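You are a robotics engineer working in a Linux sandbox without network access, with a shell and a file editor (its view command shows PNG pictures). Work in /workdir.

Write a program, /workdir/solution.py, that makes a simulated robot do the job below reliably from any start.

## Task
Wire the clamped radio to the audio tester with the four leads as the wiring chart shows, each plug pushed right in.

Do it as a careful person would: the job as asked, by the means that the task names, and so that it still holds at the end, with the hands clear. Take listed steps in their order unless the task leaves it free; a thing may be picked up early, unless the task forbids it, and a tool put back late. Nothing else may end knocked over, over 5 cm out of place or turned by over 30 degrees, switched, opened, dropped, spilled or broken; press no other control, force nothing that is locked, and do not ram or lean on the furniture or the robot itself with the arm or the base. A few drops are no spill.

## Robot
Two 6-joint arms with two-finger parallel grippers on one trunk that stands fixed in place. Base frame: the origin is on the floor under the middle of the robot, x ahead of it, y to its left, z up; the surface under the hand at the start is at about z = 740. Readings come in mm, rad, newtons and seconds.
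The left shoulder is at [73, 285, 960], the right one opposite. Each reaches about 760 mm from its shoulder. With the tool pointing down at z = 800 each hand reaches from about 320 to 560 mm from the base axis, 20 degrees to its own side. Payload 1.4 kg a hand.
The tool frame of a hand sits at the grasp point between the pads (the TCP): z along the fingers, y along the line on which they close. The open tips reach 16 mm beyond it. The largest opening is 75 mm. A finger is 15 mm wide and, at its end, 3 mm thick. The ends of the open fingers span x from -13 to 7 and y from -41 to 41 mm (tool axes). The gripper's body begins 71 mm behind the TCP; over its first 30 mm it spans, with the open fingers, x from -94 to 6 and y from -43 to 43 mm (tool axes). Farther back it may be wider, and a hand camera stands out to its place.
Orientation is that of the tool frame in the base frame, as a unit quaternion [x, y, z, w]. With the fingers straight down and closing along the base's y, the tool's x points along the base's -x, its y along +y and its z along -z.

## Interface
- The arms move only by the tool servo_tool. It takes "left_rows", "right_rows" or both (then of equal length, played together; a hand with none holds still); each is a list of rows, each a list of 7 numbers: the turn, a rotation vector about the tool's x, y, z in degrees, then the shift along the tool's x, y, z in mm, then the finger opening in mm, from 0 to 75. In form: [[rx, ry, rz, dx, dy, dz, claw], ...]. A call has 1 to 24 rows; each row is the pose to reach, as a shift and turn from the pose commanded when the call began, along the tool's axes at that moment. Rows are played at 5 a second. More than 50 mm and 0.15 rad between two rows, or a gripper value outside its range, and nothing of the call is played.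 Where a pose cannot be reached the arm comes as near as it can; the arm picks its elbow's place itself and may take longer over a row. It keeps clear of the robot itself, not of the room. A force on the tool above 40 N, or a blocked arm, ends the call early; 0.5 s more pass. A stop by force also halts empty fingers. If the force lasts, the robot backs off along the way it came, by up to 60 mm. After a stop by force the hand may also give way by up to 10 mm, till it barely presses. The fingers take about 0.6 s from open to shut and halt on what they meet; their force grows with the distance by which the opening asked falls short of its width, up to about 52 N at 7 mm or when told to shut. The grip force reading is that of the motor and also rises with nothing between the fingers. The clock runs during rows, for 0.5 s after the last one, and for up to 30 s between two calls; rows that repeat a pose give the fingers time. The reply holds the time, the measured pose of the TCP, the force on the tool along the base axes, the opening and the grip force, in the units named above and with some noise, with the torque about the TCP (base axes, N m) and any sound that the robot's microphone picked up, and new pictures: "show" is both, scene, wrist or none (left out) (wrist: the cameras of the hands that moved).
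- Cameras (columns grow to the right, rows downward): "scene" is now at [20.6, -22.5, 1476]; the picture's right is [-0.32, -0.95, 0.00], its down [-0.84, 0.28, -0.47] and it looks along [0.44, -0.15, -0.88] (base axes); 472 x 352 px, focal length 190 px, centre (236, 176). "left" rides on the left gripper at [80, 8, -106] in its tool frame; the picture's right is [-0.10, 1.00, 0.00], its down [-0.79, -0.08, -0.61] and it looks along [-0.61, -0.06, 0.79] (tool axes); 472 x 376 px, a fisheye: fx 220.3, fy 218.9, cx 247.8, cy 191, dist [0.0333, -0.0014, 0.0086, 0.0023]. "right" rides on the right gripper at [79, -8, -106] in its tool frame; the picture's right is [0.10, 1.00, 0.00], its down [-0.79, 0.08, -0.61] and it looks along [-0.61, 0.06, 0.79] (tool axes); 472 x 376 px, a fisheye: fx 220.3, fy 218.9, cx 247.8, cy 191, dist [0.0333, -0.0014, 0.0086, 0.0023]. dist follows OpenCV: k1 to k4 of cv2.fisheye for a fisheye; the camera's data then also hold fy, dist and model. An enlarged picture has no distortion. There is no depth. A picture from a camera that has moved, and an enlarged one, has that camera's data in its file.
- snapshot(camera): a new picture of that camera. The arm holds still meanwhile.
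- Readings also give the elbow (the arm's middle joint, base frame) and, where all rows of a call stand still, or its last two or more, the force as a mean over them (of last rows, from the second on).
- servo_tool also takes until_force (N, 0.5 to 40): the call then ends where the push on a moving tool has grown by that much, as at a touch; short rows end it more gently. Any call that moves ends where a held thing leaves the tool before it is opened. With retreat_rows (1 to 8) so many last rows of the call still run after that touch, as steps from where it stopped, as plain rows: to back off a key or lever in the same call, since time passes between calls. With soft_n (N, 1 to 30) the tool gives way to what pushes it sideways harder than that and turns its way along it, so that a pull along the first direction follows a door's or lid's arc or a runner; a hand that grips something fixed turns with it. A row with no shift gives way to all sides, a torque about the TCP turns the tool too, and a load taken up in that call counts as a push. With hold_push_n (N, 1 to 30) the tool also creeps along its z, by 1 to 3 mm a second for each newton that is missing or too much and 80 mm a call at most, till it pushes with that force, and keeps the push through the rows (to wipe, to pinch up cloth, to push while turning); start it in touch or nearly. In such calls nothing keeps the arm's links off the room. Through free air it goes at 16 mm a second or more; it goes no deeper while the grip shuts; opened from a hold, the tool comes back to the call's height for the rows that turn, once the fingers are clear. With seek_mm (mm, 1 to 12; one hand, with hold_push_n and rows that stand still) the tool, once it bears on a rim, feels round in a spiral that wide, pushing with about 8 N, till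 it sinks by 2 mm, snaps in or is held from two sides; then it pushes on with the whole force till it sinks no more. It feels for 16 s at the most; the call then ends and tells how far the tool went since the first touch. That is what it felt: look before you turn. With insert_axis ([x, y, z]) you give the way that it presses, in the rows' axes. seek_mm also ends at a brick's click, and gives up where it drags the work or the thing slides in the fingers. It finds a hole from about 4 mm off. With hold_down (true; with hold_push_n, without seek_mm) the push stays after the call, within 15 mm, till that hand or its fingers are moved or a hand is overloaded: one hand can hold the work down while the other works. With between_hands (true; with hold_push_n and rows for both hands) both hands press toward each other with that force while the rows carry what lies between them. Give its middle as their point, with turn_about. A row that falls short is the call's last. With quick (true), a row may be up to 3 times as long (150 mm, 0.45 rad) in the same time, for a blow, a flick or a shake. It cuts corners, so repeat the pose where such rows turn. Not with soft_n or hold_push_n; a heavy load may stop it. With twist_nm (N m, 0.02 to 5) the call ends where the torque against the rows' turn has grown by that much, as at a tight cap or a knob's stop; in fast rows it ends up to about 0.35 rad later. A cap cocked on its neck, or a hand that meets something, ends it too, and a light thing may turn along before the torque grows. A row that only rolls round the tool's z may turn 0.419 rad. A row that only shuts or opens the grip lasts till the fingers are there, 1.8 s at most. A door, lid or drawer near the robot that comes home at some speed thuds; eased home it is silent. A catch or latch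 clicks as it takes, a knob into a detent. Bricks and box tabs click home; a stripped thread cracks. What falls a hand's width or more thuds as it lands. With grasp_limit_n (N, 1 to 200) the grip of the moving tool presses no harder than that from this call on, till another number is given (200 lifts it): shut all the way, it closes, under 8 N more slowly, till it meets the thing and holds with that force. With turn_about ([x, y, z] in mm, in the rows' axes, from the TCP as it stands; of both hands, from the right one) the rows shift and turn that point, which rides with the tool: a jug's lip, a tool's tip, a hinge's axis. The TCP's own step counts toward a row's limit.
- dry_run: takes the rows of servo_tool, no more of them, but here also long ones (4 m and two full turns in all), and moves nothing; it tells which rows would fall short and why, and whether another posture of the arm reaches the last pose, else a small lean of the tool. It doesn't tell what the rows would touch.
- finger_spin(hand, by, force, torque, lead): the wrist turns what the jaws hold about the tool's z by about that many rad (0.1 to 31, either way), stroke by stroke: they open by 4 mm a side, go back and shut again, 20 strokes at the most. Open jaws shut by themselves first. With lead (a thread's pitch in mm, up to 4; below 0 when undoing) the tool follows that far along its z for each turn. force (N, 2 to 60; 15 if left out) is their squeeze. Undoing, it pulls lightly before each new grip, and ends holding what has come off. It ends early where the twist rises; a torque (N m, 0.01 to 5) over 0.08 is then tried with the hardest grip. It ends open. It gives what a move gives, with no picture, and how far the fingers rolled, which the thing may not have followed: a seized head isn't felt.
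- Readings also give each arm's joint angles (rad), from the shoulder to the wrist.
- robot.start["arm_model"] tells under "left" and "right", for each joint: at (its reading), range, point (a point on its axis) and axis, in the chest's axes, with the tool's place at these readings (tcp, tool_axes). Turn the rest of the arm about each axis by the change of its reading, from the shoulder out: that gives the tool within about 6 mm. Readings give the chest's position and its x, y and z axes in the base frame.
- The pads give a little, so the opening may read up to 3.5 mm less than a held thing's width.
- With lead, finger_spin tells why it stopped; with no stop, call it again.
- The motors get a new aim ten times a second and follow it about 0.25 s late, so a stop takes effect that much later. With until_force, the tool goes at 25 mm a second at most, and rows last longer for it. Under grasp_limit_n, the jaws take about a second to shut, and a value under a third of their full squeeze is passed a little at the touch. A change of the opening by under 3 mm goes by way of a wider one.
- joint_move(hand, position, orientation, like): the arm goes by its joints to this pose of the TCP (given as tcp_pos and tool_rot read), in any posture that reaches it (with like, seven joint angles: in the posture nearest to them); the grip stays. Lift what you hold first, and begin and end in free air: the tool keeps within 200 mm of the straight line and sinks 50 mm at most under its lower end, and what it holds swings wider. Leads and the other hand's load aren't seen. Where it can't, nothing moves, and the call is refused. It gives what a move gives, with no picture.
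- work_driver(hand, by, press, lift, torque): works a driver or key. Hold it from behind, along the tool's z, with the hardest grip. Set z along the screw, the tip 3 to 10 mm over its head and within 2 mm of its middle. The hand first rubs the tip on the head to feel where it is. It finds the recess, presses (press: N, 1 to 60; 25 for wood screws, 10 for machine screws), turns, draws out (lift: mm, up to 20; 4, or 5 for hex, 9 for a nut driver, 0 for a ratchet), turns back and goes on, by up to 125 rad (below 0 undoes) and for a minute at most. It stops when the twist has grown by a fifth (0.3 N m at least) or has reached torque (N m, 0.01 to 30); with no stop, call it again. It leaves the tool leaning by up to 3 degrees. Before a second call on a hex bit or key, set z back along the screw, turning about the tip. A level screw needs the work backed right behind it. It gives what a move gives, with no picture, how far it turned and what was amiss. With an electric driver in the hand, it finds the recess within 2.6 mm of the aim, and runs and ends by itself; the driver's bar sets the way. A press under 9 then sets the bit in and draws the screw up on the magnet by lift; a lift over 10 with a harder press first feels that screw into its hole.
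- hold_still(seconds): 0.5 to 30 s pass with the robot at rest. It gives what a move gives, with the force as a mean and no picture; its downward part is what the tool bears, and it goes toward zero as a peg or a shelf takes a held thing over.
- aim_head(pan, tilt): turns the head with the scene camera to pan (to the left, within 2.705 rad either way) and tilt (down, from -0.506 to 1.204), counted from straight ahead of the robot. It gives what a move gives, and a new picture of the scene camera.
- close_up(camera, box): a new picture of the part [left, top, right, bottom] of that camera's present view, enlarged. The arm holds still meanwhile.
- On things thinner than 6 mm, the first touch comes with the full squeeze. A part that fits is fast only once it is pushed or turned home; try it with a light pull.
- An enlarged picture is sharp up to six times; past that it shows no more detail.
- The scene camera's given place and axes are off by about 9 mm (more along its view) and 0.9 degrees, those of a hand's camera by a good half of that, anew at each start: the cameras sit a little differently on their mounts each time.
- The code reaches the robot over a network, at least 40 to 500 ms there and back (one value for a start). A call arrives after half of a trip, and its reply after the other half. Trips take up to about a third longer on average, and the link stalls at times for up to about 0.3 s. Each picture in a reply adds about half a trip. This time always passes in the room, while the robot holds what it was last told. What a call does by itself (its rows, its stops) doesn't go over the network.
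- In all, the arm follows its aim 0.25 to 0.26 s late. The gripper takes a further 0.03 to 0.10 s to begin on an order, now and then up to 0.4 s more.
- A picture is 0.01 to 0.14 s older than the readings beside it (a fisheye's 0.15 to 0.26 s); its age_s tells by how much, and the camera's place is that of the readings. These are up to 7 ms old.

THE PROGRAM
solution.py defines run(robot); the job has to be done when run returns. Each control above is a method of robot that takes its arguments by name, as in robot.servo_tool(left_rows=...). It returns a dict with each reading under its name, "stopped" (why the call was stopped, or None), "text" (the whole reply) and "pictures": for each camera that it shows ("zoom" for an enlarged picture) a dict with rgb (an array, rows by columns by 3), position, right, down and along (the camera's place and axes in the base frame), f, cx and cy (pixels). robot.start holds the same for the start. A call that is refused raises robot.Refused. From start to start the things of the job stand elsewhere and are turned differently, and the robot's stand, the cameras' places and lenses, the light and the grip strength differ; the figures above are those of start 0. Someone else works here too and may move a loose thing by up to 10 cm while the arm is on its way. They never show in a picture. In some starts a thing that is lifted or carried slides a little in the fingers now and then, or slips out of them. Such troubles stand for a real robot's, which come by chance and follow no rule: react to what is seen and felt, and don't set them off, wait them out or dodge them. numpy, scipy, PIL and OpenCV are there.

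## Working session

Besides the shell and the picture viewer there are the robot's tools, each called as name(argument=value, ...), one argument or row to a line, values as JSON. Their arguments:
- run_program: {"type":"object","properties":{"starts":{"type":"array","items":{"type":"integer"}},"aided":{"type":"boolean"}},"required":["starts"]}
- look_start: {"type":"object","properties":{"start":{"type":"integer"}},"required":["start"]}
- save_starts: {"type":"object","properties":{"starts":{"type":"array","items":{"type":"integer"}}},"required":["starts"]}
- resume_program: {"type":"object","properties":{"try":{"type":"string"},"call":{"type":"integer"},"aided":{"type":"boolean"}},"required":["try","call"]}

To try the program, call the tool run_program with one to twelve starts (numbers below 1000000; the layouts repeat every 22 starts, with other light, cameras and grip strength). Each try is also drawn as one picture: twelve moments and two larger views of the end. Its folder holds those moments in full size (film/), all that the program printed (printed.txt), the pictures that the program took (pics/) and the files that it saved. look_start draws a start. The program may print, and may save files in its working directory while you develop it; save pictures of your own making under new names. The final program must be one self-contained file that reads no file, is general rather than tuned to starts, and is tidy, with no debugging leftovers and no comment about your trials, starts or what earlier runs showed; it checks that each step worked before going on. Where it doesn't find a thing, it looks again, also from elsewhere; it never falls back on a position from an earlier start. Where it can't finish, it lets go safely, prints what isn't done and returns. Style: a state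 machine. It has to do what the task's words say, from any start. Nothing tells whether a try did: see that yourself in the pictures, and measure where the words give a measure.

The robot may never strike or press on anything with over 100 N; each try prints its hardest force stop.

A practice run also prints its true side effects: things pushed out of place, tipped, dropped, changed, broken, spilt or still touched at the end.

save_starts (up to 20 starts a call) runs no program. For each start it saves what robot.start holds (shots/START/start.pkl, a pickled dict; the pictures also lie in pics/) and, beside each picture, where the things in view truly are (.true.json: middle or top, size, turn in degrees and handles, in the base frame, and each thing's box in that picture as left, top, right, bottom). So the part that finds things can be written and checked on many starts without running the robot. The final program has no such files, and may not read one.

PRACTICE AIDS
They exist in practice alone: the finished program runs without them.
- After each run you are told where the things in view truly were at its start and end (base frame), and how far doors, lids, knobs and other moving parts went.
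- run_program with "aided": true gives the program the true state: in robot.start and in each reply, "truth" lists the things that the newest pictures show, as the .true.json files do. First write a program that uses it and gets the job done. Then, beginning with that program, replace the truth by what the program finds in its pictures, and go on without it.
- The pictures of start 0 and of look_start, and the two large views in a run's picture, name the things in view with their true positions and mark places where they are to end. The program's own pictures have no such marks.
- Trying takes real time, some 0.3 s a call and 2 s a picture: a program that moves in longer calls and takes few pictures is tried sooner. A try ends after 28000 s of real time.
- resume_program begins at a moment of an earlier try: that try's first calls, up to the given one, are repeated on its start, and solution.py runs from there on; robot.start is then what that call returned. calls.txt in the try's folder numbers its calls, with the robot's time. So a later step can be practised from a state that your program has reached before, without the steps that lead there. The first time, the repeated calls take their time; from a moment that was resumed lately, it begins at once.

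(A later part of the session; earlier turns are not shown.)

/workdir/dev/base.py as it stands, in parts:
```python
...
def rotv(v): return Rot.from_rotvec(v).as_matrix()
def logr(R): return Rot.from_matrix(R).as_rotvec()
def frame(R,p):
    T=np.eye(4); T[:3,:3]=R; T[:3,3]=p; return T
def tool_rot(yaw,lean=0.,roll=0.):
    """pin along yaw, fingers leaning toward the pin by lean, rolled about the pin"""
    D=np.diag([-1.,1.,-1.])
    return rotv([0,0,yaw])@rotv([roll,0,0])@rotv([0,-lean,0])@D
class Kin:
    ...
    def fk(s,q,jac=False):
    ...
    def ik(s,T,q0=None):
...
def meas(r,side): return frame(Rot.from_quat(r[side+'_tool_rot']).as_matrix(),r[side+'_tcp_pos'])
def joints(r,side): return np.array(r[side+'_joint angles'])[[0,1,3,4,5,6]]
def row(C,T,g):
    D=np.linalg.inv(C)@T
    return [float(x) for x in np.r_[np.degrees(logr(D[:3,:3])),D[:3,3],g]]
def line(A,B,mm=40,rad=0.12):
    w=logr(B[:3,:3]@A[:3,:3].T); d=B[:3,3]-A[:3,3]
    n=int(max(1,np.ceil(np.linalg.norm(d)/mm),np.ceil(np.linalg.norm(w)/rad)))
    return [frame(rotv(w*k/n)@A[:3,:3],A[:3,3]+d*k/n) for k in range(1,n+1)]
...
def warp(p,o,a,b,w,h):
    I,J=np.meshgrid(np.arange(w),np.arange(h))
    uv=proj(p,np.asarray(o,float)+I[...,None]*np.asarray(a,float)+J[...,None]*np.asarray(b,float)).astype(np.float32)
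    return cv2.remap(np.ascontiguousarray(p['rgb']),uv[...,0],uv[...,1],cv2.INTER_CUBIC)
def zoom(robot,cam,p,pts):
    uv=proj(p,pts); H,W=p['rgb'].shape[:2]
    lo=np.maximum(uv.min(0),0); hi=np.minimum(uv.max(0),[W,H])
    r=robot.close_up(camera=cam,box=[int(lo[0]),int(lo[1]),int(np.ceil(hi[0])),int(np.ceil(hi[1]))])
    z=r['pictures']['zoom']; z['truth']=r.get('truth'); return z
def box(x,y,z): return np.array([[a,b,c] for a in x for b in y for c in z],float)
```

run_program(
  starts=[11,12,13,14,15,16,17,18,19,20,21],
  aided=true,
)

```text
start 11: the program ran to its end; ended at 7 s after 9 calls; force stops 0; side effects: none; picture: runs/008_start11/film.png
truly, at the start (base frame, mm): black lead middle [562.0, 55.0, 742.0]; red lead middle [355.0, -281.0, 743.0]; red plug middle [309.0, -30.0, 747.0], turned 10.0 degrees; red plug middle [400.0, -532.0, 747.0], turned -170.0 degrees; yellow lead middle [454.0, -290.0, 743.0]; yellow plug middle [464.0, -74.0, 747.0], turned -3.0 degrees; yellow plug middle [444.0, -507.0, 747.0], turned 177.0 degrees; white lead middle [418.0, -264.0, 743.0]; white plug middle [425.0, -92.0, 747.0], turned -2.0 degrees; white plug middle [411.0, -436.0, 747.0], turned 178.0 degrees; top tool cabinet drawer middle [607.0, 600.0, 872.0], slid to 0.0 (shut 0.0, open 375.0); second tool cabinet drawer middle [607.0, 600.0, 779.0], slid to 0.0 (shut 0.0, open 375.0)
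truly, at the end (base frame, mm): black lead middle [562.0, 55.0, 742.0]; black plug middle [732.0, 41.0, 747.0], turned -93.0 degrees; black plug middle [729.0, -19.0, 747.0], turned -93.0 degrees; red lead middle [355.0, -281.0, 743.0]; red plug middle [309.0, -30.0, 747.0], turned 10.0 degrees; red plug middle [400.0, -532.0, 747.0], turned -170.0 degrees; yellow lead middle [454.0, -290.0, 743.0]; yellow plug middle [464.0, -74.0, 747.0], turned -3.0 degrees; yellow plug middle [444.0, -507.0, 747.0], turned 177.0 degrees; white lead middle [418.0, -264.0, 743.0]; white plug middle [425.0, -92.0, 747.0], turned -2.0 degrees; white plug middle [411.0, -436.0, 747.0], turned 178.0 degrees
truly, parts that move: top tool cabinet drawer slides from 0 (shut) to 375 (open) mm: 0 at the start, 0 to 0 on the way, 0 at the end; second tool cabinet drawer slides from 0 (shut) to 375 (open) mm: 0 at the start, 0 to 0 on the way, 0 at the end
None
173 -634 252

start 12: the program ran to its end; ended at 6 s after 9 calls; force stops 0; side effects: none; picture: runs/008_start12/film.png
truly, at the start (base frame, mm): black lead middle [402.0, 15.0, 742.0]; black plug middle [546.0, 121.0, 747.0], turned -63.0 degrees; black plug middle [572.0, 67.0, 747.0], turned -63.0 degrees; red lead middle [369.0, -277.0, 743.0]; red plug middle [308.0, -30.0, 747.0], turned 14.0 degrees; red plug middle [430.0, -524.0, 747.0], turned -166.0 degrees; yellow lead middle [483.0, -291.0, 744.0]; yellow plug middle [472.0, -75.0, 747.0], turned 1.0 degrees; yellow plug middle [482.0, -507.0, 747.0], turned 180.0 degrees; white lead middle [475.0, -372.0, 743.0]; white plug middle [434.0, -205.0, 747.0], turned 13.0 degrees; white plug middle [518.0, -538.0, 747.0], turned -163.0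 degrees; top tool cabinet drawer middle [607.0, 600.0, 872.0], slid to 0.0 (shut 0.0, open 375.0); second tool cabinet drawer middle [607.0, 600.0, 779.0], slid to 0.0 (shut 0.0, open 375.0)
truly, at the end (base frame, mm): black lead middle [402.0, 15.0, 742.0]; black plug middle [546.0, 121.0, 747.0], turned -63.0 degrees; black plug middle [572.0, 67.0, 747.0], turned -63.0 degrees; red lead middle [369.0, -277.0, 743.0]; red plug middle [308.0, -30.0, 747.0], turned 14.0 degrees; red plug middle [430.0, -524.0, 747.0], turned -166.0 degrees; yellow lead middle [483.0, -291.0, 744.0]; yellow plug middle [472.0, -75.0, 747.0], turned 1.0 degrees; yellow plug middle [482.0, -507.0, 747.0], turned 180.0 degrees; white lead middle [475.0, -372.0, 743.0]; white plug middle [434.0, -205.0, 747.0], turned 13.0 degrees; white plug middle [518.0, -538.0, 747.0], turned -163.0 degrees
truly, parts that move: top tool cabinet drawer slides from 0 (shut) to 375 (open) mm: 0 at the start, 0 to 0 on the way, 0 at the end; second tool cabinet drawer slides from 0 (shut) to 375 (open) mm: 0 at the start, 0 to 0 on the way, 0 at the end
None
176 -655 249

start 13: the program ran to its end; ended at 6 s after 9 calls; force stops 0; side effects: none; picture: runs/008_start13/film.png
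truly, at the start (base frame, mm): black lead middle [449.0, 306.0, 742.0]; black plug middle [626.0, 284.0, 747.0], turned -107.0 degrees; black plug middle [608.0, 227.0, 747.0], turned -107.0 degrees; red lead middle [314.0, -44.0, 743.0]; red plug middle [318.0, 211.0, 747.0], turned -1.0 degrees; red plug middle [309.0, -299.0, 747.0], turned 179.0 degrees; yellow lead middle [433.0, -128.0, 743.0]; yellow plug middle [385.0, 83.0, 747.0], turned 13.0 degrees; yellow plug middle [481.0, -340.0, 747.0], turned -167.0 degrees; white lead middle [455.0, -53.0, 743.0]; white plug middle [465.0, 119.0, 747.0], turned -3.0 degrees; white plug middle [445.0, -225.0, 748.0], turned 176.0 degrees
truly, at the end (base frame, mm): black lead middle [449.0, 306.0, 742.0]; black plug middle [626.0, 284.0, 747.0], turned -107.0 degrees; black plug middle [608.0, 227.0, 747.0], turned -107.0 degrees; red lead middle [314.0, -44.0, 743.0]; red plug middle [318.0, 211.0, 747.0], turned -1.0 degrees; red plug middle [309.0, -299.0, 747.0], turned 179.0 degrees; yellow lead middle [433.0, -128.0, 743.0]; yellow plug middle [385.0, 83.0, 747.0], turned 13.0 degrees; yellow plug middle [481.0, -340.0, 747.0], turned -167.0 degrees; white lead middle [455.0, -53.0, 743.0]; white plug middle [465.0, 119.0, 747.0], turned -3.0 degrees; white plug middle [445.0, -225.0, 748.0], turned 176.0 degrees
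None
386 -442 231

start 14: the program ran to its end; ended at 7 s after 9 calls; force stops 0; side effects: none; picture: runs/008_start14/film.png
truly, at the start (base frame, mm): black lead middle [537.0, 188.0, 742.0]; black plug middle [681.0, 160.0, 747.0], turned -83.0 degrees; red lead middle [290.0, -167.0, 743.0]; red plug middle [271.0, 86.0, 747.0], turned 4.0 degrees; red plug middle [308.0, -419.0, 747.0], turned -175.0 degrees; yellow lead middle [319.0, -56.0, 743.0]; yellow plug middle [364.0, 155.0, 747.0], turned -13.0 degrees; yellow plug middle [268.0, -265.0, 747.0], turned 169.0 degrees; white lead middle [416.0, -22.0, 743.0]; white plug middle [414.0, 150.0, 747.0], turned 1.0 degrees; white plug middle [418.0, -194.0, 747.0], turned -179.0 degrees; wiring chart middle [703.0, -184.0, 913.0], turned -96.0 degrees; top tool cabinet drawer middle [557.0, 750.0, 872.0], slid to 0.0 (shut 0.0, open 375.0)
truly, at the end (base frame, mm): black lead middle [537.0, 188.0, 742.0]; black plug middle [681.0, 160.0, 747.0], turned -83.0 degrees; black plug middle [688.0, 100.0, 747.0], turned -83.0 degrees; red lead middle [290.0, -167.0, 743.0]; red plug middle [271.0, 86.0, 747.0], turned 4.0 degrees; red plug middle [308.0, -419.0, 747.0], turned -175.0 degrees; yellow lead middle [319.0, -56.0, 743.0]; yellow plug middle [364.0, 155.0, 747.0], turned -13.0 degrees; yellow plug middle [268.0, -265.0, 747.0], turned 169.0 degrees; white lead middle [416.0, -22.0, 743.0]; white plug middle [414.0, 150.0, 747.0], turned 1.0 degrees; white plug middle [418.0, -194.0, 747.0], turned -179.0 degrees
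truly, parts that move: top tool cabinet drawer slides from 0 (shut) to 375 (open) mm: 0 at the start, 0 to 0 on the way, 0 at the end
None
335 -469 183

start 15: the program ran to its end; ended at 7 s after 9 calls; force stops 0; side effects: none; picture: runs/008_start15/film.png
truly, at the start (base frame, mm): black lead middle [453.0, 332.0, 725.0]; black plug middle [621.0, 282.0, 748.0], turned -117.0 degrees; black plug middle [593.0, 228.0, 747.0], turned -117.0 degrees; red lead middle [397.0, -93.0, 743.0]; red plug middle [390.0, 161.0, 747.0], turned 2.0 degrees; red plug middle [405.0, -348.0, 747.0], turned -178.0 degrees; yellow lead middle [271.0, -192.0, 743.0]; yellow plug middle [314.0, 21.0, 747.0], turned -11.0 degrees; yellow plug middle [228.0, -405.0, 747.0], turned 169.0 degrees; white lead middle [319.0, -128.0, 743.0]; white plug middle [358.0, 39.0, 747.0], turned -17.0 degrees; white plug middle [302.0, -299.0, 747.0], turned 180.0 degrees; top tool cabinet drawer middle [557.0, 750.0, 872.0], slid to 0.0 (shut 0.0, open 375.0); wiring chart middle [697.0, -206.0, 913.0], turned -103.0 degrees
truly, at the end (base frame, mm): black lead middle [453.0, 332.0, 725.0]; black plug middle [621.0, 282.0, 748.0], turned -117.0 degrees; black plug middle [593.0, 228.0, 747.0], turned -117.0 degrees; red lead middle [397.0, -93.0, 743.0]; red plug middle [390.0, 161.0, 747.0], turned 2.0 degrees; red plug middle [405.0, -348.0, 747.0], turned -178.0 degrees; yellow lead middle [271.0, -192.0, 743.0]; yellow plug middle [314.0, 21.0, 747.0], turned -11.0 degrees; yellow plug middle [228.0, -405.0, 747.0], turned 169.0 degrees; white lead middle [319.0, -128.0, 743.0]; white plug middle [358.0, 39.0, 747.0], turned -17.0 degrees; white plug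 middle [302.0, -299.0, 747.0], turned 180.0 degrees
truly, parts that move: top tool cabinet drawer slides from 0 (shut) to 375 (open) mm: 0 at the start, 0 to 0 on the way, 0 at the end
None
326 -481 207

start 16: the program ran to its end; ended at 7 s after 9 calls; force stops 0; side effects: none; picture: runs/008_start16/film.png
truly, at the start (base frame, mm): black lead middle [500.0, 170.0, 742.0]; black plug middle [676.0, 146.0, 747.0], turned -107.0 degrees; black plug middle [658.0, 89.0, 747.0], turned -107.0 degrees; red lead middle [355.0, -212.0, 743.0]; red plug middle [349.0, 33.0, 747.0], turned 22.0 degrees; red plug middle [324.0, -463.0, 747.0], turned -177.0 degrees; yellow lead middle [382.0, -253.0, 744.0]; yellow plug middle [306.0, -55.0, 747.0], turned 20.0 degrees; yellow plug middle [405.0, -459.0, 747.0], turned -174.0 degrees; white lead middle [455.0, -296.0, 743.0]; white plug middle [427.0, -127.0, 747.0], turned 9.0 degrees; white plug middle [483.0, -466.0, 747.0], turned -171.0 degrees
truly, at the end (base frame, mm): black lead middle [500.0, 170.0, 742.0]; black plug middle [676.0, 146.0, 747.0], turned -107.0 degrees; black plug middle [658.0, 89.0, 747.0], turned -107.0 degrees; red lead middle [355.0, -212.0, 743.0]; red plug middle [349.0, 33.0, 747.0], turned 22.0 degrees; red plug middle [324.0, -463.0, 747.0], turned -177.0 degrees; yellow lead middle [382.0, -253.0, 744.0]; yellow plug middle [306.0, -55.0, 747.0], turned 20.0 degrees; yellow plug middle [405.0, -459.0, 747.0], turned -174.0 degrees; white lead middle [455.0, -296.0, 743.0]; white plug middle [427.0, -127.0, 747.0], turned 9.0 degrees; white plug middle [483.0, -466.0, 747.0], turned -171.0 degrees
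None
230 -580 258

start 17: the program ran to its end; ended at 7 s after 9 calls; force stops 0; side effects: none; picture: runs/008_start17/film.png
truly, at the start (base frame, mm): black lead middle [440.0, 272.0, 732.0]; black plug middle [604.0, 206.0, 747.0], turned -122.0 degrees; black plug middle [572.0, 155.0, 747.0], turned -122.0 degrees; red lead middle [379.0, -131.0, 743.0]; red plug middle [388.0, 122.0, 747.0], turned 0.0 degrees; red plug middle [374.0, -385.0, 747.0], turned 177.0 degrees; yellow lead middle [380.0, -103.0, 743.0]; yellow plug middle [343.0, 110.0, 747.0], turned 9.0 degrees; yellow plug middle [416.0, -316.0, 747.0], turned -171.0 degrees; white lead middle [363.0, -212.0, 744.0]; white plug middle [396.0, -44.0, 748.0], turned -14.0 degrees; white plug middle [339.0, -382.0, 747.0], turned 171.0 degrees; top tool cabinet drawer middle [557.0, 700.0, 872.0], slid to 0.0 (shut 0.0, open 375.0); wiring chart middle [722.0, -73.0, 913.0], turned -85.0 degrees; second tool cabinet drawer middle [557.0, 700.0, 779.0], slid to 0.0 (shut 0.0, open 375.0)
truly, at the end (base frame, mm): black lead middle [440.0, 272.0, 732.0]; black plug middle [604.0, 206.0, 747.0], turned -122.0 degrees; black plug middle [572.0, 155.0, 747.0], turned -122.0 degrees; red lead middle [379.0, -131.0, 743.0]; red plug middle [388.0, 122.0, 747.0], turned 0.0 degrees; red plug middle [374.0, -385.0, 747.0], turned 177.0 degrees; yellow lead middle [380.0, -103.0, 743.0]; yellow plug middle [343.0, 110.0, 747.0], turned 9.0 degrees; yellow plug middle [416.0, -316.0, 747.0], turned -171.0 degrees; white lead middle [363.0, -212.0, 744.0]; white plug middle [396.0, -44.0, 748.0], turned -14.0 degrees; white plug middle [339.0, -382.0, 747.0], turned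 171.0 degrees
truly, parts that move: top tool cabinet drawer slides from 0 (shut) to 375 (open) mm: 0 at the start, 0 to 0 on the way, 0 at the end; second tool cabinet drawer slides from 0 (shut) to 375 (open) mm: 0 at the start, 0 to 0 on the way, 0 at the end
None
269 -550 192

start 18: the program ran to its end; ended at 6 s after 9 calls; force stops 0; side effects: none; picture: runs/008_start18/film.png
truly, at the start (base frame, mm): black lead middle [312.0, 15.0, 742.0]; black plug middle [480.0, 74.0, 747.0], turned -80.0 degrees; black plug middle [490.0, 15.0, 747.0], turned -80.0 degrees; red lead middle [298.0, -233.0, 743.0]; red plug middle [282.0, 21.0, 747.0], turned 4.0 degrees; red plug middle [314.0, -488.0, 747.0], turned -176.0 degrees; yellow lead middle [386.0, -280.0, 743.0]; yellow plug middle [373.0, -63.0, 747.0], turned 4.0 degrees; yellow plug middle [400.0, -497.0, 747.0], turned -176.0 degrees; white lead middle [438.0, -232.0, 743.0]; white plug middle [413.0, -61.0, 747.0], turned 8.0 degrees; white plug middle [463.0, -402.0, 747.0], turned -172.0 degrees
truly, at the end (base frame, mm): black lead middle [312.0, 15.0, 742.0]; black plug middle [480.0, 74.0, 747.0], turned -80.0 degrees; black plug middle [490.0, 15.0, 747.0], turned -80.0 degrees; red lead middle [298.0, -233.0, 743.0]; red plug middle [282.0, 21.0, 747.0], turned 4.0 degrees; red plug middle [314.0, -488.0, 747.0], turned -176.0 degrees; yellow lead middle [386.0, -280.0, 743.0]; yellow plug middle [373.0, -63.0, 747.0], turned 4.0 degrees; yellow plug middle [400.0, -497.0, 747.0], turned -176.0 degrees; white lead middle [438.0, -232.0, 743.0]; white plug middle [413.0, -61.0, 747.0], turned 8.0 degrees; white plug middle [463.0, -402.0, 747.0], turned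 -172.0 degrees
None
179 -640 240

start 19: the program ran to its end; ended at 10 s after 9 calls; force stops 0; side effects: none; picture: runs/008_start19/film.png
truly, at the start (base frame, mm): black lead middle [342.0, 251.0, 739.0]; black plug middle [511.0, 197.0, 747.0], turned -117.0 degrees; black plug middle [484.0, 144.0, 747.0], turned -117.0 degrees; red lead middle [467.0, -223.0, 743.0]; red plug middle [479.0, 31.0, 747.0], turned -3.0 degrees; red plug middle [455.0, -478.0, 747.0], turned 177.0 degrees; yellow lead middle [355.0, -125.0, 743.0]; yellow plug middle [320.0, 90.0, 747.0], turned 9.0 degrees; yellow plug middle [390.0, -339.0, 747.0], turned -171.0 degrees; white lead middle [402.0, -263.0, 743.0]; white plug middle [400.0, -91.0, 747.0], turned 1.0 degrees; white plug middle [403.0, -435.0, 747.0], turned -179.0 degrees
truly, at the end (base frame, mm): black lead middle [342.0, 251.0, 739.0]; black plug middle [511.0, 197.0, 747.0], turned -117.0 degrees; black plug middle [484.0, 144.0, 747.0], turned -117.0 degrees; red lead middle [467.0, -223.0, 743.0]; red plug middle [479.0, 31.0, 747.0], turned -3.0 degrees; red plug middle [455.0, -478.0, 747.0], turned 177.0 degrees; yellow lead middle [355.0, -125.0, 743.0]; yellow plug middle [320.0, 90.0, 747.0], turned 9.0 degrees; yellow plug middle [390.0, -339.0, 747.0], turned -171.0 degrees; white lead middle [402.0, -263.0, 743.0]; white plug middle [400.0, -91.0, 747.0], turned 1.0 degrees; white plug middle [403.0, -435.0, 747.0], turned -179.0 degrees
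None
287 -541 243

start 20: the program ran to its end; ended at 7 s after 9 calls; force stops 0; side effects: none; picture: runs/008_start20/film.png
truly, at the start (base frame, mm): black lead middle [366.0, 297.0, 741.0]; black plug middle [535.0, 240.0, 747.0], turned -118.0 degrees; black plug middle [506.0, 187.0, 747.0], turned -118.0 degrees; red lead middle [422.0, -190.0, 744.0]; red plug middle [470.0, 56.0, 747.0], turned -5.0 degrees; red plug middle [381.0, -439.0, 747.0], turned 169.0 degrees; yellow lead middle [400.0, -134.0, 743.0]; yellow plug middle [380.0, 82.0, 747.0], turned 5.0 degrees; yellow plug middle [419.0, -350.0, 748.0], turned -175.0 degrees; white lead middle [438.0, -74.0, 743.0]; white plug middle [431.0, 95.0, 747.0], turned -5.0 degrees; white plug middle [449.0, -244.0, 747.0], turned 176.0 degrees
truly, at the end (base frame, mm): black lead middle [366.0, 297.0, 741.0]; black plug middle [535.0, 240.0, 747.0], turned -118.0 degrees; black plug middle [506.0, 187.0, 747.0], turned -118.0 degrees; red lead middle [422.0, -190.0, 744.0]; red plug middle [470.0, 56.0, 747.0], turned -5.0 degrees; red plug middle [381.0, -439.0, 747.0], turned 169.0 degrees; yellow lead middle [400.0, -134.0, 743.0]; yellow plug middle [380.0, 82.0, 747.0], turned 5.0 degrees; yellow plug middle [419.0, -350.0, 748.0], turned -175.0 degrees; white lead middle [438.0, -74.0, 743.0]; white plug middle [431.0, 95.0, 747.0], turned -5.0 degrees; white plug middle [449.0, -244.0, 747.0], turned 176.0 degrees
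None
338 -472 255

start 21: the program ran to its end; ended at 8 s after 9 calls; force stops 0; side effects: none; picture: runs/008_start21/film.png
truly, at the start (base frame, mm): black lead middle [463.0, 184.0, 742.0]; black plug middle [638.0, 151.0, 747.0], turned -110.0 degrees; black plug middle [617.0, 95.0, 747.0], turned -110.0 degrees; red lead middle [338.0, -186.0, 743.0]; red plug middle [334.0, 68.0, 747.0], turned 1.0 degrees; red plug middle [341.0, -441.0, 747.0], turned -179.0 degrees; yellow lead middle [381.0, -212.0, 743.0]; yellow plug middle [366.0, 4.0, 747.0], turned 4.0 degrees; yellow plug middle [395.0, -429.0, 747.0], turned -176.0 degrees; white lead middle [460.0, -259.0, 743.0]; white plug middle [447.0, -88.0, 747.0], turned 4.0 degrees; white plug middle [473.0, -431.0, 747.0], turned -176.0 degrees
truly, at the end (base frame, mm): black lead middle [463.0, 184.0, 742.0]; black plug middle [638.0, 151.0, 747.0], turned -110.0 degrees; black plug middle [617.0, 95.0, 747.0], turned -110.0 degrees; red lead middle [338.0, -186.0, 743.0]; red plug middle [334.0, 68.0, 747.0], turned 1.0 degrees; red plug middle [341.0, -441.0, 747.0], turned -179.0 degrees; yellow lead middle [381.0, -212.0, 743.0]; yellow plug middle [366.0, 4.0, 747.0], turned 4.0 degrees; yellow plug middle [395.0, -429.0, 747.0], turned -176.0 degrees; white lead middle [460.0, -259.0, 743.0]; white plug middle [447.0, -88.0, 747.0], turned 4.0 degrees; white plug middle [473.0, -431.0, 747.0], turned -176.0 degrees
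None
221 -595 246
```

```bash
cd /workdir; cat > dev/sv.py <<'EOF'
import sys; sys.path.insert(0,'/workdir/dev')
from base import *
import glob
def survey(s):
    return pickle.load(open(glob.glob(f'/workdir/runs/00[78]_start{s}/out.pkl')[0],'rb'))
def sheet(ims,n,name,bgr=False):
    h=max(i.shape[0] for i in ims); w=max(i.shape[1] for i in ims)
    rows=(len(ims)+n-1)//n
    out=np.zeros((rows*h,n*w,3),np.uint8)
    for k,i in enumerate(ims):
        if i.ndim==2: i=np.dstack([i]*3)
        out[k//n*h:k//n*h+i.shape[0],k%n*w:k%n*w+i.shape[1]]=i
    cv2.imwrite('/workdir/tmp/'+name+'.png',out if bgr else out[:,:,::-1])
EOF
cat > tmp/t.py <<'EOF'
import sys; sys.path.insert(0,'dev')
from sv import *
ims=[]
for s in range(22):
    o=survey(s); yl,yr,xf=o['table']
    a=warp(o['radio'],[xf+268,yl-180,830],[0,-.6,0],[0,0,-.6],400,150)
    b=warp(o['tester'],[xf+268,yl-440,830],[0,-.6,0],[0,0,-.6],400,150)
    im=np.hstack([a,b]); cv2.putText(im,str(s),(5,25),0,0.8,(255,0,0),2); ims.append(im)
sheet(ims,2,'a')
o=survey(3); sheet([o['full']['rgb'],o['over']['rgb'],o['radio']['rgb'],o['tester']['rgb'],o['chart']['rgb']]+[t['rgb'] for t in o['tiles']],3,'b')
EOF
python3 tmp/t.py
```

```text
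(no output)
```

View /workdir/tmp/a.png

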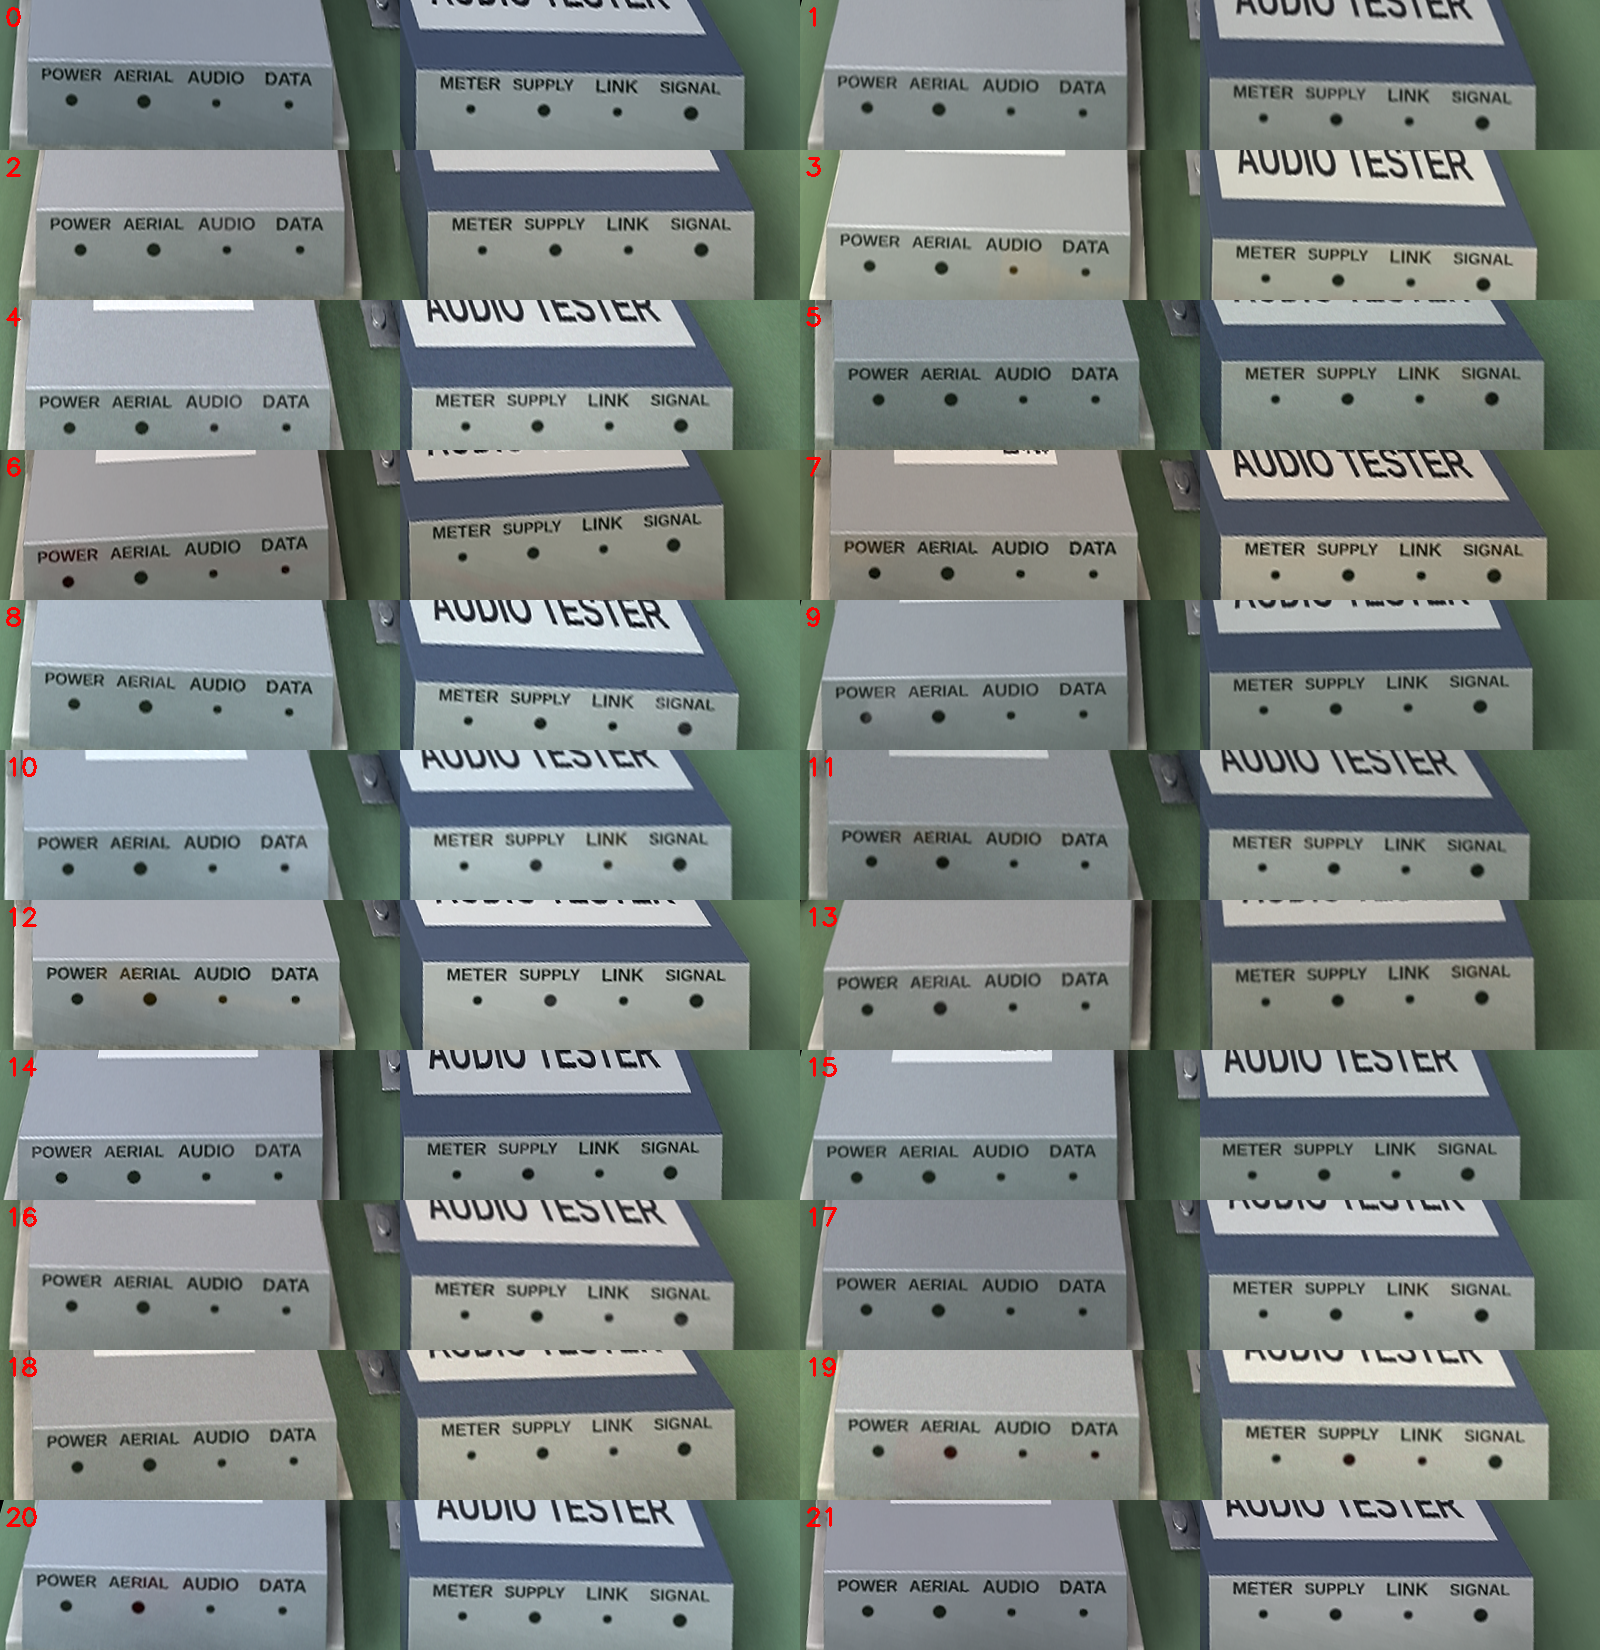

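View /workdir/tmp/b.png

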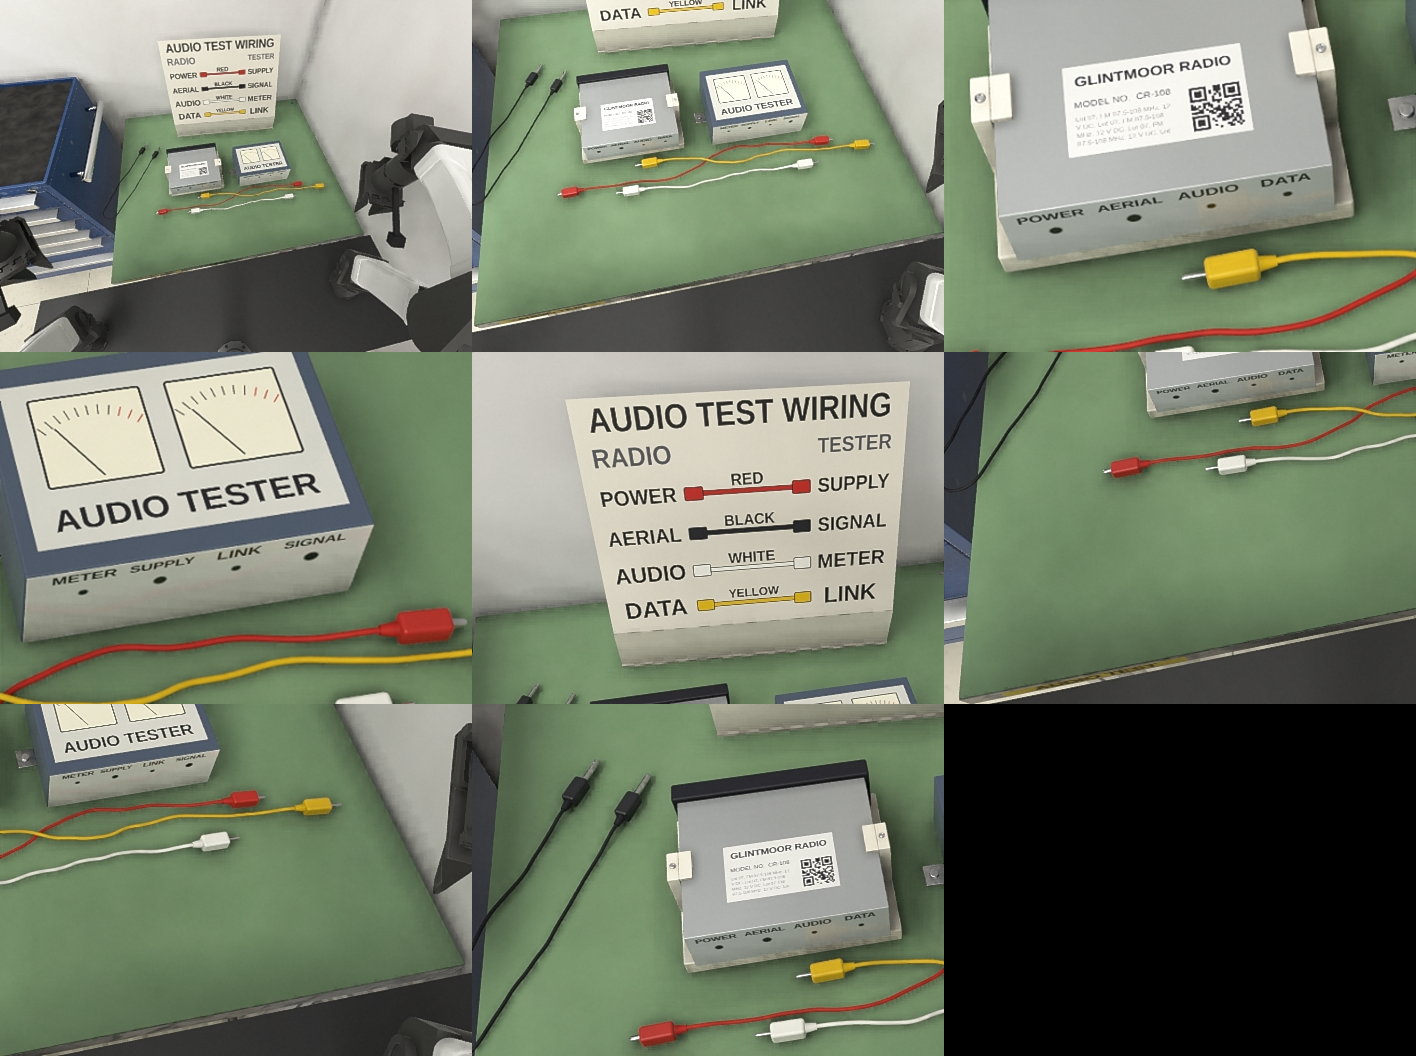

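```bash
cd /workdir; cat >> dev/base.py <<'EOF'
class Arm:
    def __init__(s,robot,side):
        s.robot=robot; s.side=side; s.K=Kin(robot.start,side); s.r=robot.start; s.C=meas(s.r,side); s.g=float(np.clip(s.r[side+'_finger_gap'],0,75))
    @property
    def M(s): return meas(s.r,s.side)
    @property
    def q(s): return joints(s.r,s.side)
    def play(s,Ts,g=None,**kw):
        if g is not None: s.g=g
        for k in range(0,len(Ts),24):
            part=Ts[k:k+24]
            s.r=s.robot.servo_tool(**{s.side+'_rows':[row(s.C,X,s.g) for X in part]},**kw)
            s.C=part[-1].copy()
            if s.r['stopped'] or 'hold_push_n' in kw: s.C=s.M; break
        return s.r
    def go(s,T,g=None,mm=40,**kw): return s.play(line(s.C,T,mm),g,**kw)
    def goq(s,q1,g=None):
        q0,_=s.K.ik(s.C,s.q); n=int(np.abs(q1-q0).sum()/0.13)+2
        return s.play([s.K.fk(q0+(q1-q0)*k/n) for k in range(1,n+1)],g)
    def fine(s,T,n=2):
        for _ in range(n):
            M=s.M; N=frame(T[:3,:3]@M[:3,:3].T@s.C[:3,:3],s.C[:3,3]+0.8*(T[:3,3]-M[:3,3])); s.go(N)
    def rep(s,tag):
        r=s.r; M=s.M
        print(f'{tag:8s} t',r['t'],'p',M[:3,3],'dp',(M-s.C)[:3,3].round(1),'dR',np.degrees(logr(M[:3,:3]@s.C[:3,:3].T)).round(1),'F',r[s.side+'_force'],'gap',r[s.side+'_finger_gap'],r[s.side+'_grasp_force'],r['stopped'])
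    def snap(s):
        r=s.robot.snapshot(camera=s.side); p=r['pictures'][s.side]; p['truth']=r.get('truth'); p['M']=s.M; return p
def shift(T,d):
    T=T.copy(); T[:3,3]+=d; return T
PARK=np.array([-.5,-.5,2.2,1.2,1.57,0])
EOF
cat > solution.py <<'EOF'
import sys; sys.path.insert(0,'/workdir/dev')
from base import *
def run(robot):
    S=robot.start; out={}
    R=Arm(robot,'right'); L=Arm(robot,'left')
    # fingers seen from the side by the other hand
    R.goq(R.K.ik(frame(tool_rot(0,0),[370,-110,860]))[0],15); R.rep('R')
    q,e=L.K.ik(frame(tool_rot(-np.pi/2,0.8),[370,30,850])); print(q,e)
    L.goq(q,75); L.rep('L')
    p=L.snap(); out['side']=p; out['MR']=R.M
    out['sidez']=zoom(robot,'left',p,R.M[:3,3]+box([-60,60],[0],[-30,90]))
    for g in (0,15,30,75):
        R.play([R.C]*2,g); p=R.snap(); out[f'own{g}']=p
        out[f'ownz{g}']=zoom(robot,'right',p,R.M[:3,3]+box([0],[-30,30],[-35,35]))
    R.go(frame(tool_rot(np.pi/2,0),[370,-110,860]),30)
    p=L.snap(); out['front']=p; out['MR2']=R.M
    out['frontz']=zoom(robot,'left',p,R.M[:3,3]+box([-60,60],[0],[-30,90]))
    pickle.dump(out,open('out.pkl','wb'))
EOF
```

```text
(no output)
```

run_program(
  starts=[12],
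  aided=true,
)

```text
start 12: the program ran to its end; ended at 25 s after 21 calls; force stops 0; side effects: none; picture: runs/009_start12/film.png
truly, at the start (base frame, mm): black lead middle [402.0, 15.0, 742.0]; black plug middle [546.0, 121.0, 747.0], turned -63.0 degrees; black plug middle [572.0, 67.0, 747.0], turned -63.0 degrees; red lead middle [369.0, -277.0, 743.0]; red plug middle [308.0, -30.0, 747.0], turned 14.0 degrees; red plug middle [430.0, -524.0, 747.0], turned -166.0 degrees; yellow lead middle [483.0, -291.0, 744.0]; yellow plug middle [472.0, -75.0, 747.0], turned 1.0 degrees; yellow plug middle [482.0, -507.0, 747.0], turned 180.0 degrees; white lead middle [475.0, -372.0, 743.0]; white plug middle [434.0, -205.0, 747.0], turned 13.0 degrees; white plug middle [518.0, -538.0, 747.0], turned -163.0 degrees; top tool cabinet drawer middle [607.0, 600.0, 872.0], slid to 0.0 (shut 0.0, open 375.0); second tool cabinet drawer middle [607.0, 600.0, 779.0], slid to 0.0 (shut 0.0, open 375.0)
truly, at the end (base frame, mm): black lead middle [402.0, 15.0, 742.0]; black plug middle [546.0, 121.0, 747.0], turned -63.0 degrees; black plug middle [572.0, 67.0, 747.0], turned -63.0 degrees; red lead middle [369.0, -277.0, 743.0]; red plug middle [308.0, -30.0, 747.0], turned 14.0 degrees; red plug middle [430.0, -524.0, 747.0], turned -166.0 degrees; yellow lead middle [483.0, -291.0, 744.0]; yellow plug middle [472.0, -75.0, 747.0], turned 1.0 degrees; yellow plug middle [482.0, -507.0, 747.0], turned 180.0 degrees; white lead middle [475.0, -372.0, 743.0]; white plug middle [434.0, -205.0, 747.0], turned 13.0 degrees; white plug middle [518.0, -538.0, 747.0], turned -163.0 degrees; wiring chart middle [798.0, -230.0, 913.0], turned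 -84.0 degrees
truly, parts that move: top tool cabinet drawer slides from 0 (shut) to 375 (open) mm: 0 at the start, 0 to 0 on the way, 0 at the end; second tool cabinet drawer slides from 0 (shut) to 375 (open) mm: 0 at the start, 0 to 0 on the way, 0 at the end
R        t 7.6 p [ 365.9 -111.9  861.4] dp [-4.1 -1.9  1.4] dR [0.3 0.3 0.3] F [-2.1, -0.6, -0.1] gap 15.3 0.1 None
[ 0.529  0.376  2.035  0.251  0.903 -0.872] 0.0014643905950560442
L        t 14.8 p [373.2  30.4 853. ] dp [3.2 0.4 3. ] dR [ 0.1 -0.4  0.4] F [0.3, 0.2, -0.1] gap 75.0 0.0 None
```

```bash
cd /workdir; cat >> dev/sv.py <<'EOF'
def last(name='out.pkl',run=None):
    d=run or sorted(glob.glob('/workdir/runs/*'))[-1]
    return pickle.load(open(d+'/'+name,'rb'))
EOF
cat > tmp/t.py <<'EOF'
import sys; sys.path.insert(0,'dev')
from sv import *
o=last()
sheet([o[k]['rgb'] for k in ('side','sidez','front','frontz','own15','ownz0','ownz15','ownz30')],4,'a')
EOF
python3 tmp/t.py
```

```text
(no output)
```

View /workdir/tmp/a.png

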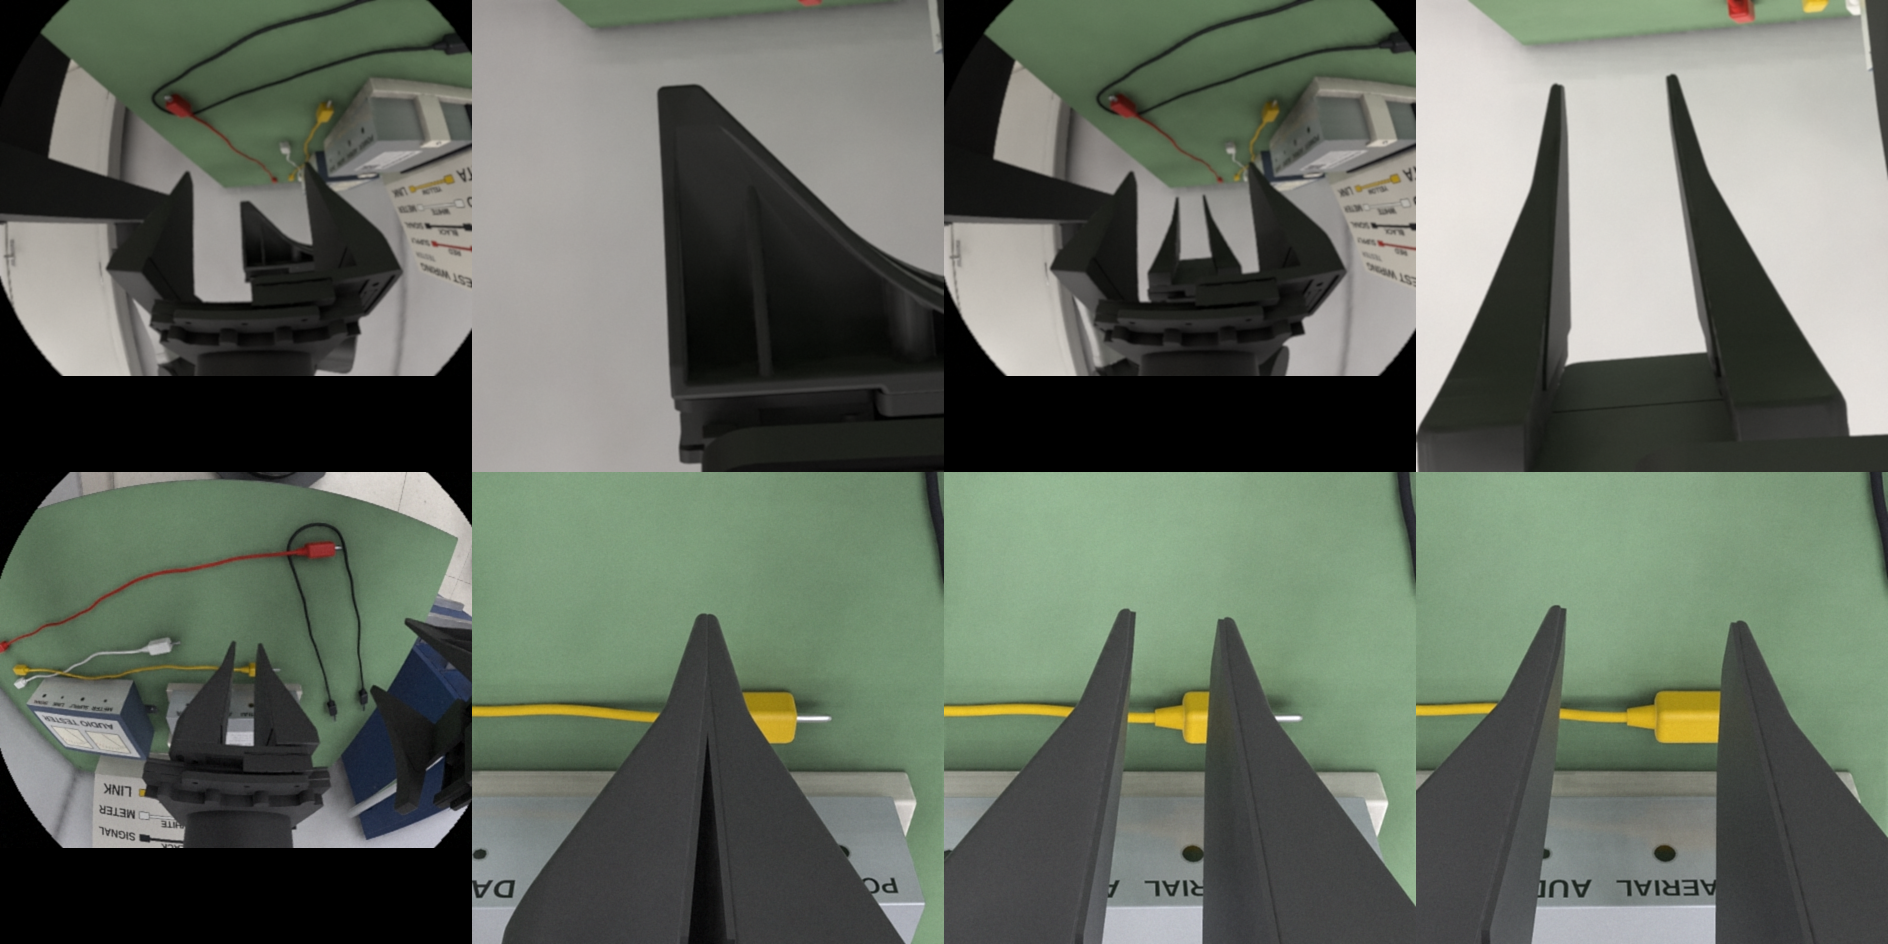

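```bash
cd /workdir; cat >> dev/base.py <<'EOF'
def plugs_true(truth,col):
    return [(np.array(t['centre']),np.radians(t['yaw']+90)) for t in truth if t['name']==col+' plug']
def grasp_pose(c,yaw,lean,roll=0.,fwd=4.,down=10.5):
    R=tool_rot(yaw,lean,roll); B=rotv([0,0,yaw])@rotv([roll,0,0])
    return frame(R,np.asarray(c,float)+B@[-fwd,0,down])
EOF
cat > solution.py <<'EOF'
import sys; sys.path.insert(0,'/workdir/dev')
from base import *
def run(robot):
    S=robot.start; out={}; P=[]
    R=Arm(robot,'right'); lean=np.radians(30)
    def look(c,h=30):
        p=R.snap(); z=zoom(robot,'right',p,(R.M@np.c_[box([-h,h],[-h,h],[10]),np.ones(4)].T).T[:,:3]); P.extend([p,z])
    c,yaw=plugs_true(S['truth'],'white')[0]
    G=grasp_pose(c,yaw,lean)
    q,e=R.K.ik(shift(G,[0,0,90])); print(q,e)
    R.goq(q,32); R.rep('above'); look(c)
    R.go(shift(G,[0,0,20])); R.fine(shift(G,[0,0,20]),1); R.rep('near'); look(c)
    C0=R.C.copy()
    R.go(shift(R.C,[0,0,-35]),mm=4,until_force=4); R.rep('touch'); print(R.r['text'][:300]); look(c)
    R.play([R.C]*2,0); R.rep('grip'); look(c,22)
    R.go(shift(R.C,[0,0,50])); R.rep('lift'); look(c,22)
    T=grasp_pose([517-14-14-40,-137,771],0,lean)
    R.go(shift(T,[-20,0,30])); R.rep('turn')
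    R.go(T); R.fine(T,1); R.rep('pre'); look(c,22)
    p=P[-2]; P.append(zoom(robot,'right',p,box([517],[-20,-220],[740,800])))
    pickle.dump(P,open('out.pkl','wb'))
EOF
```

```text
(no output)
```

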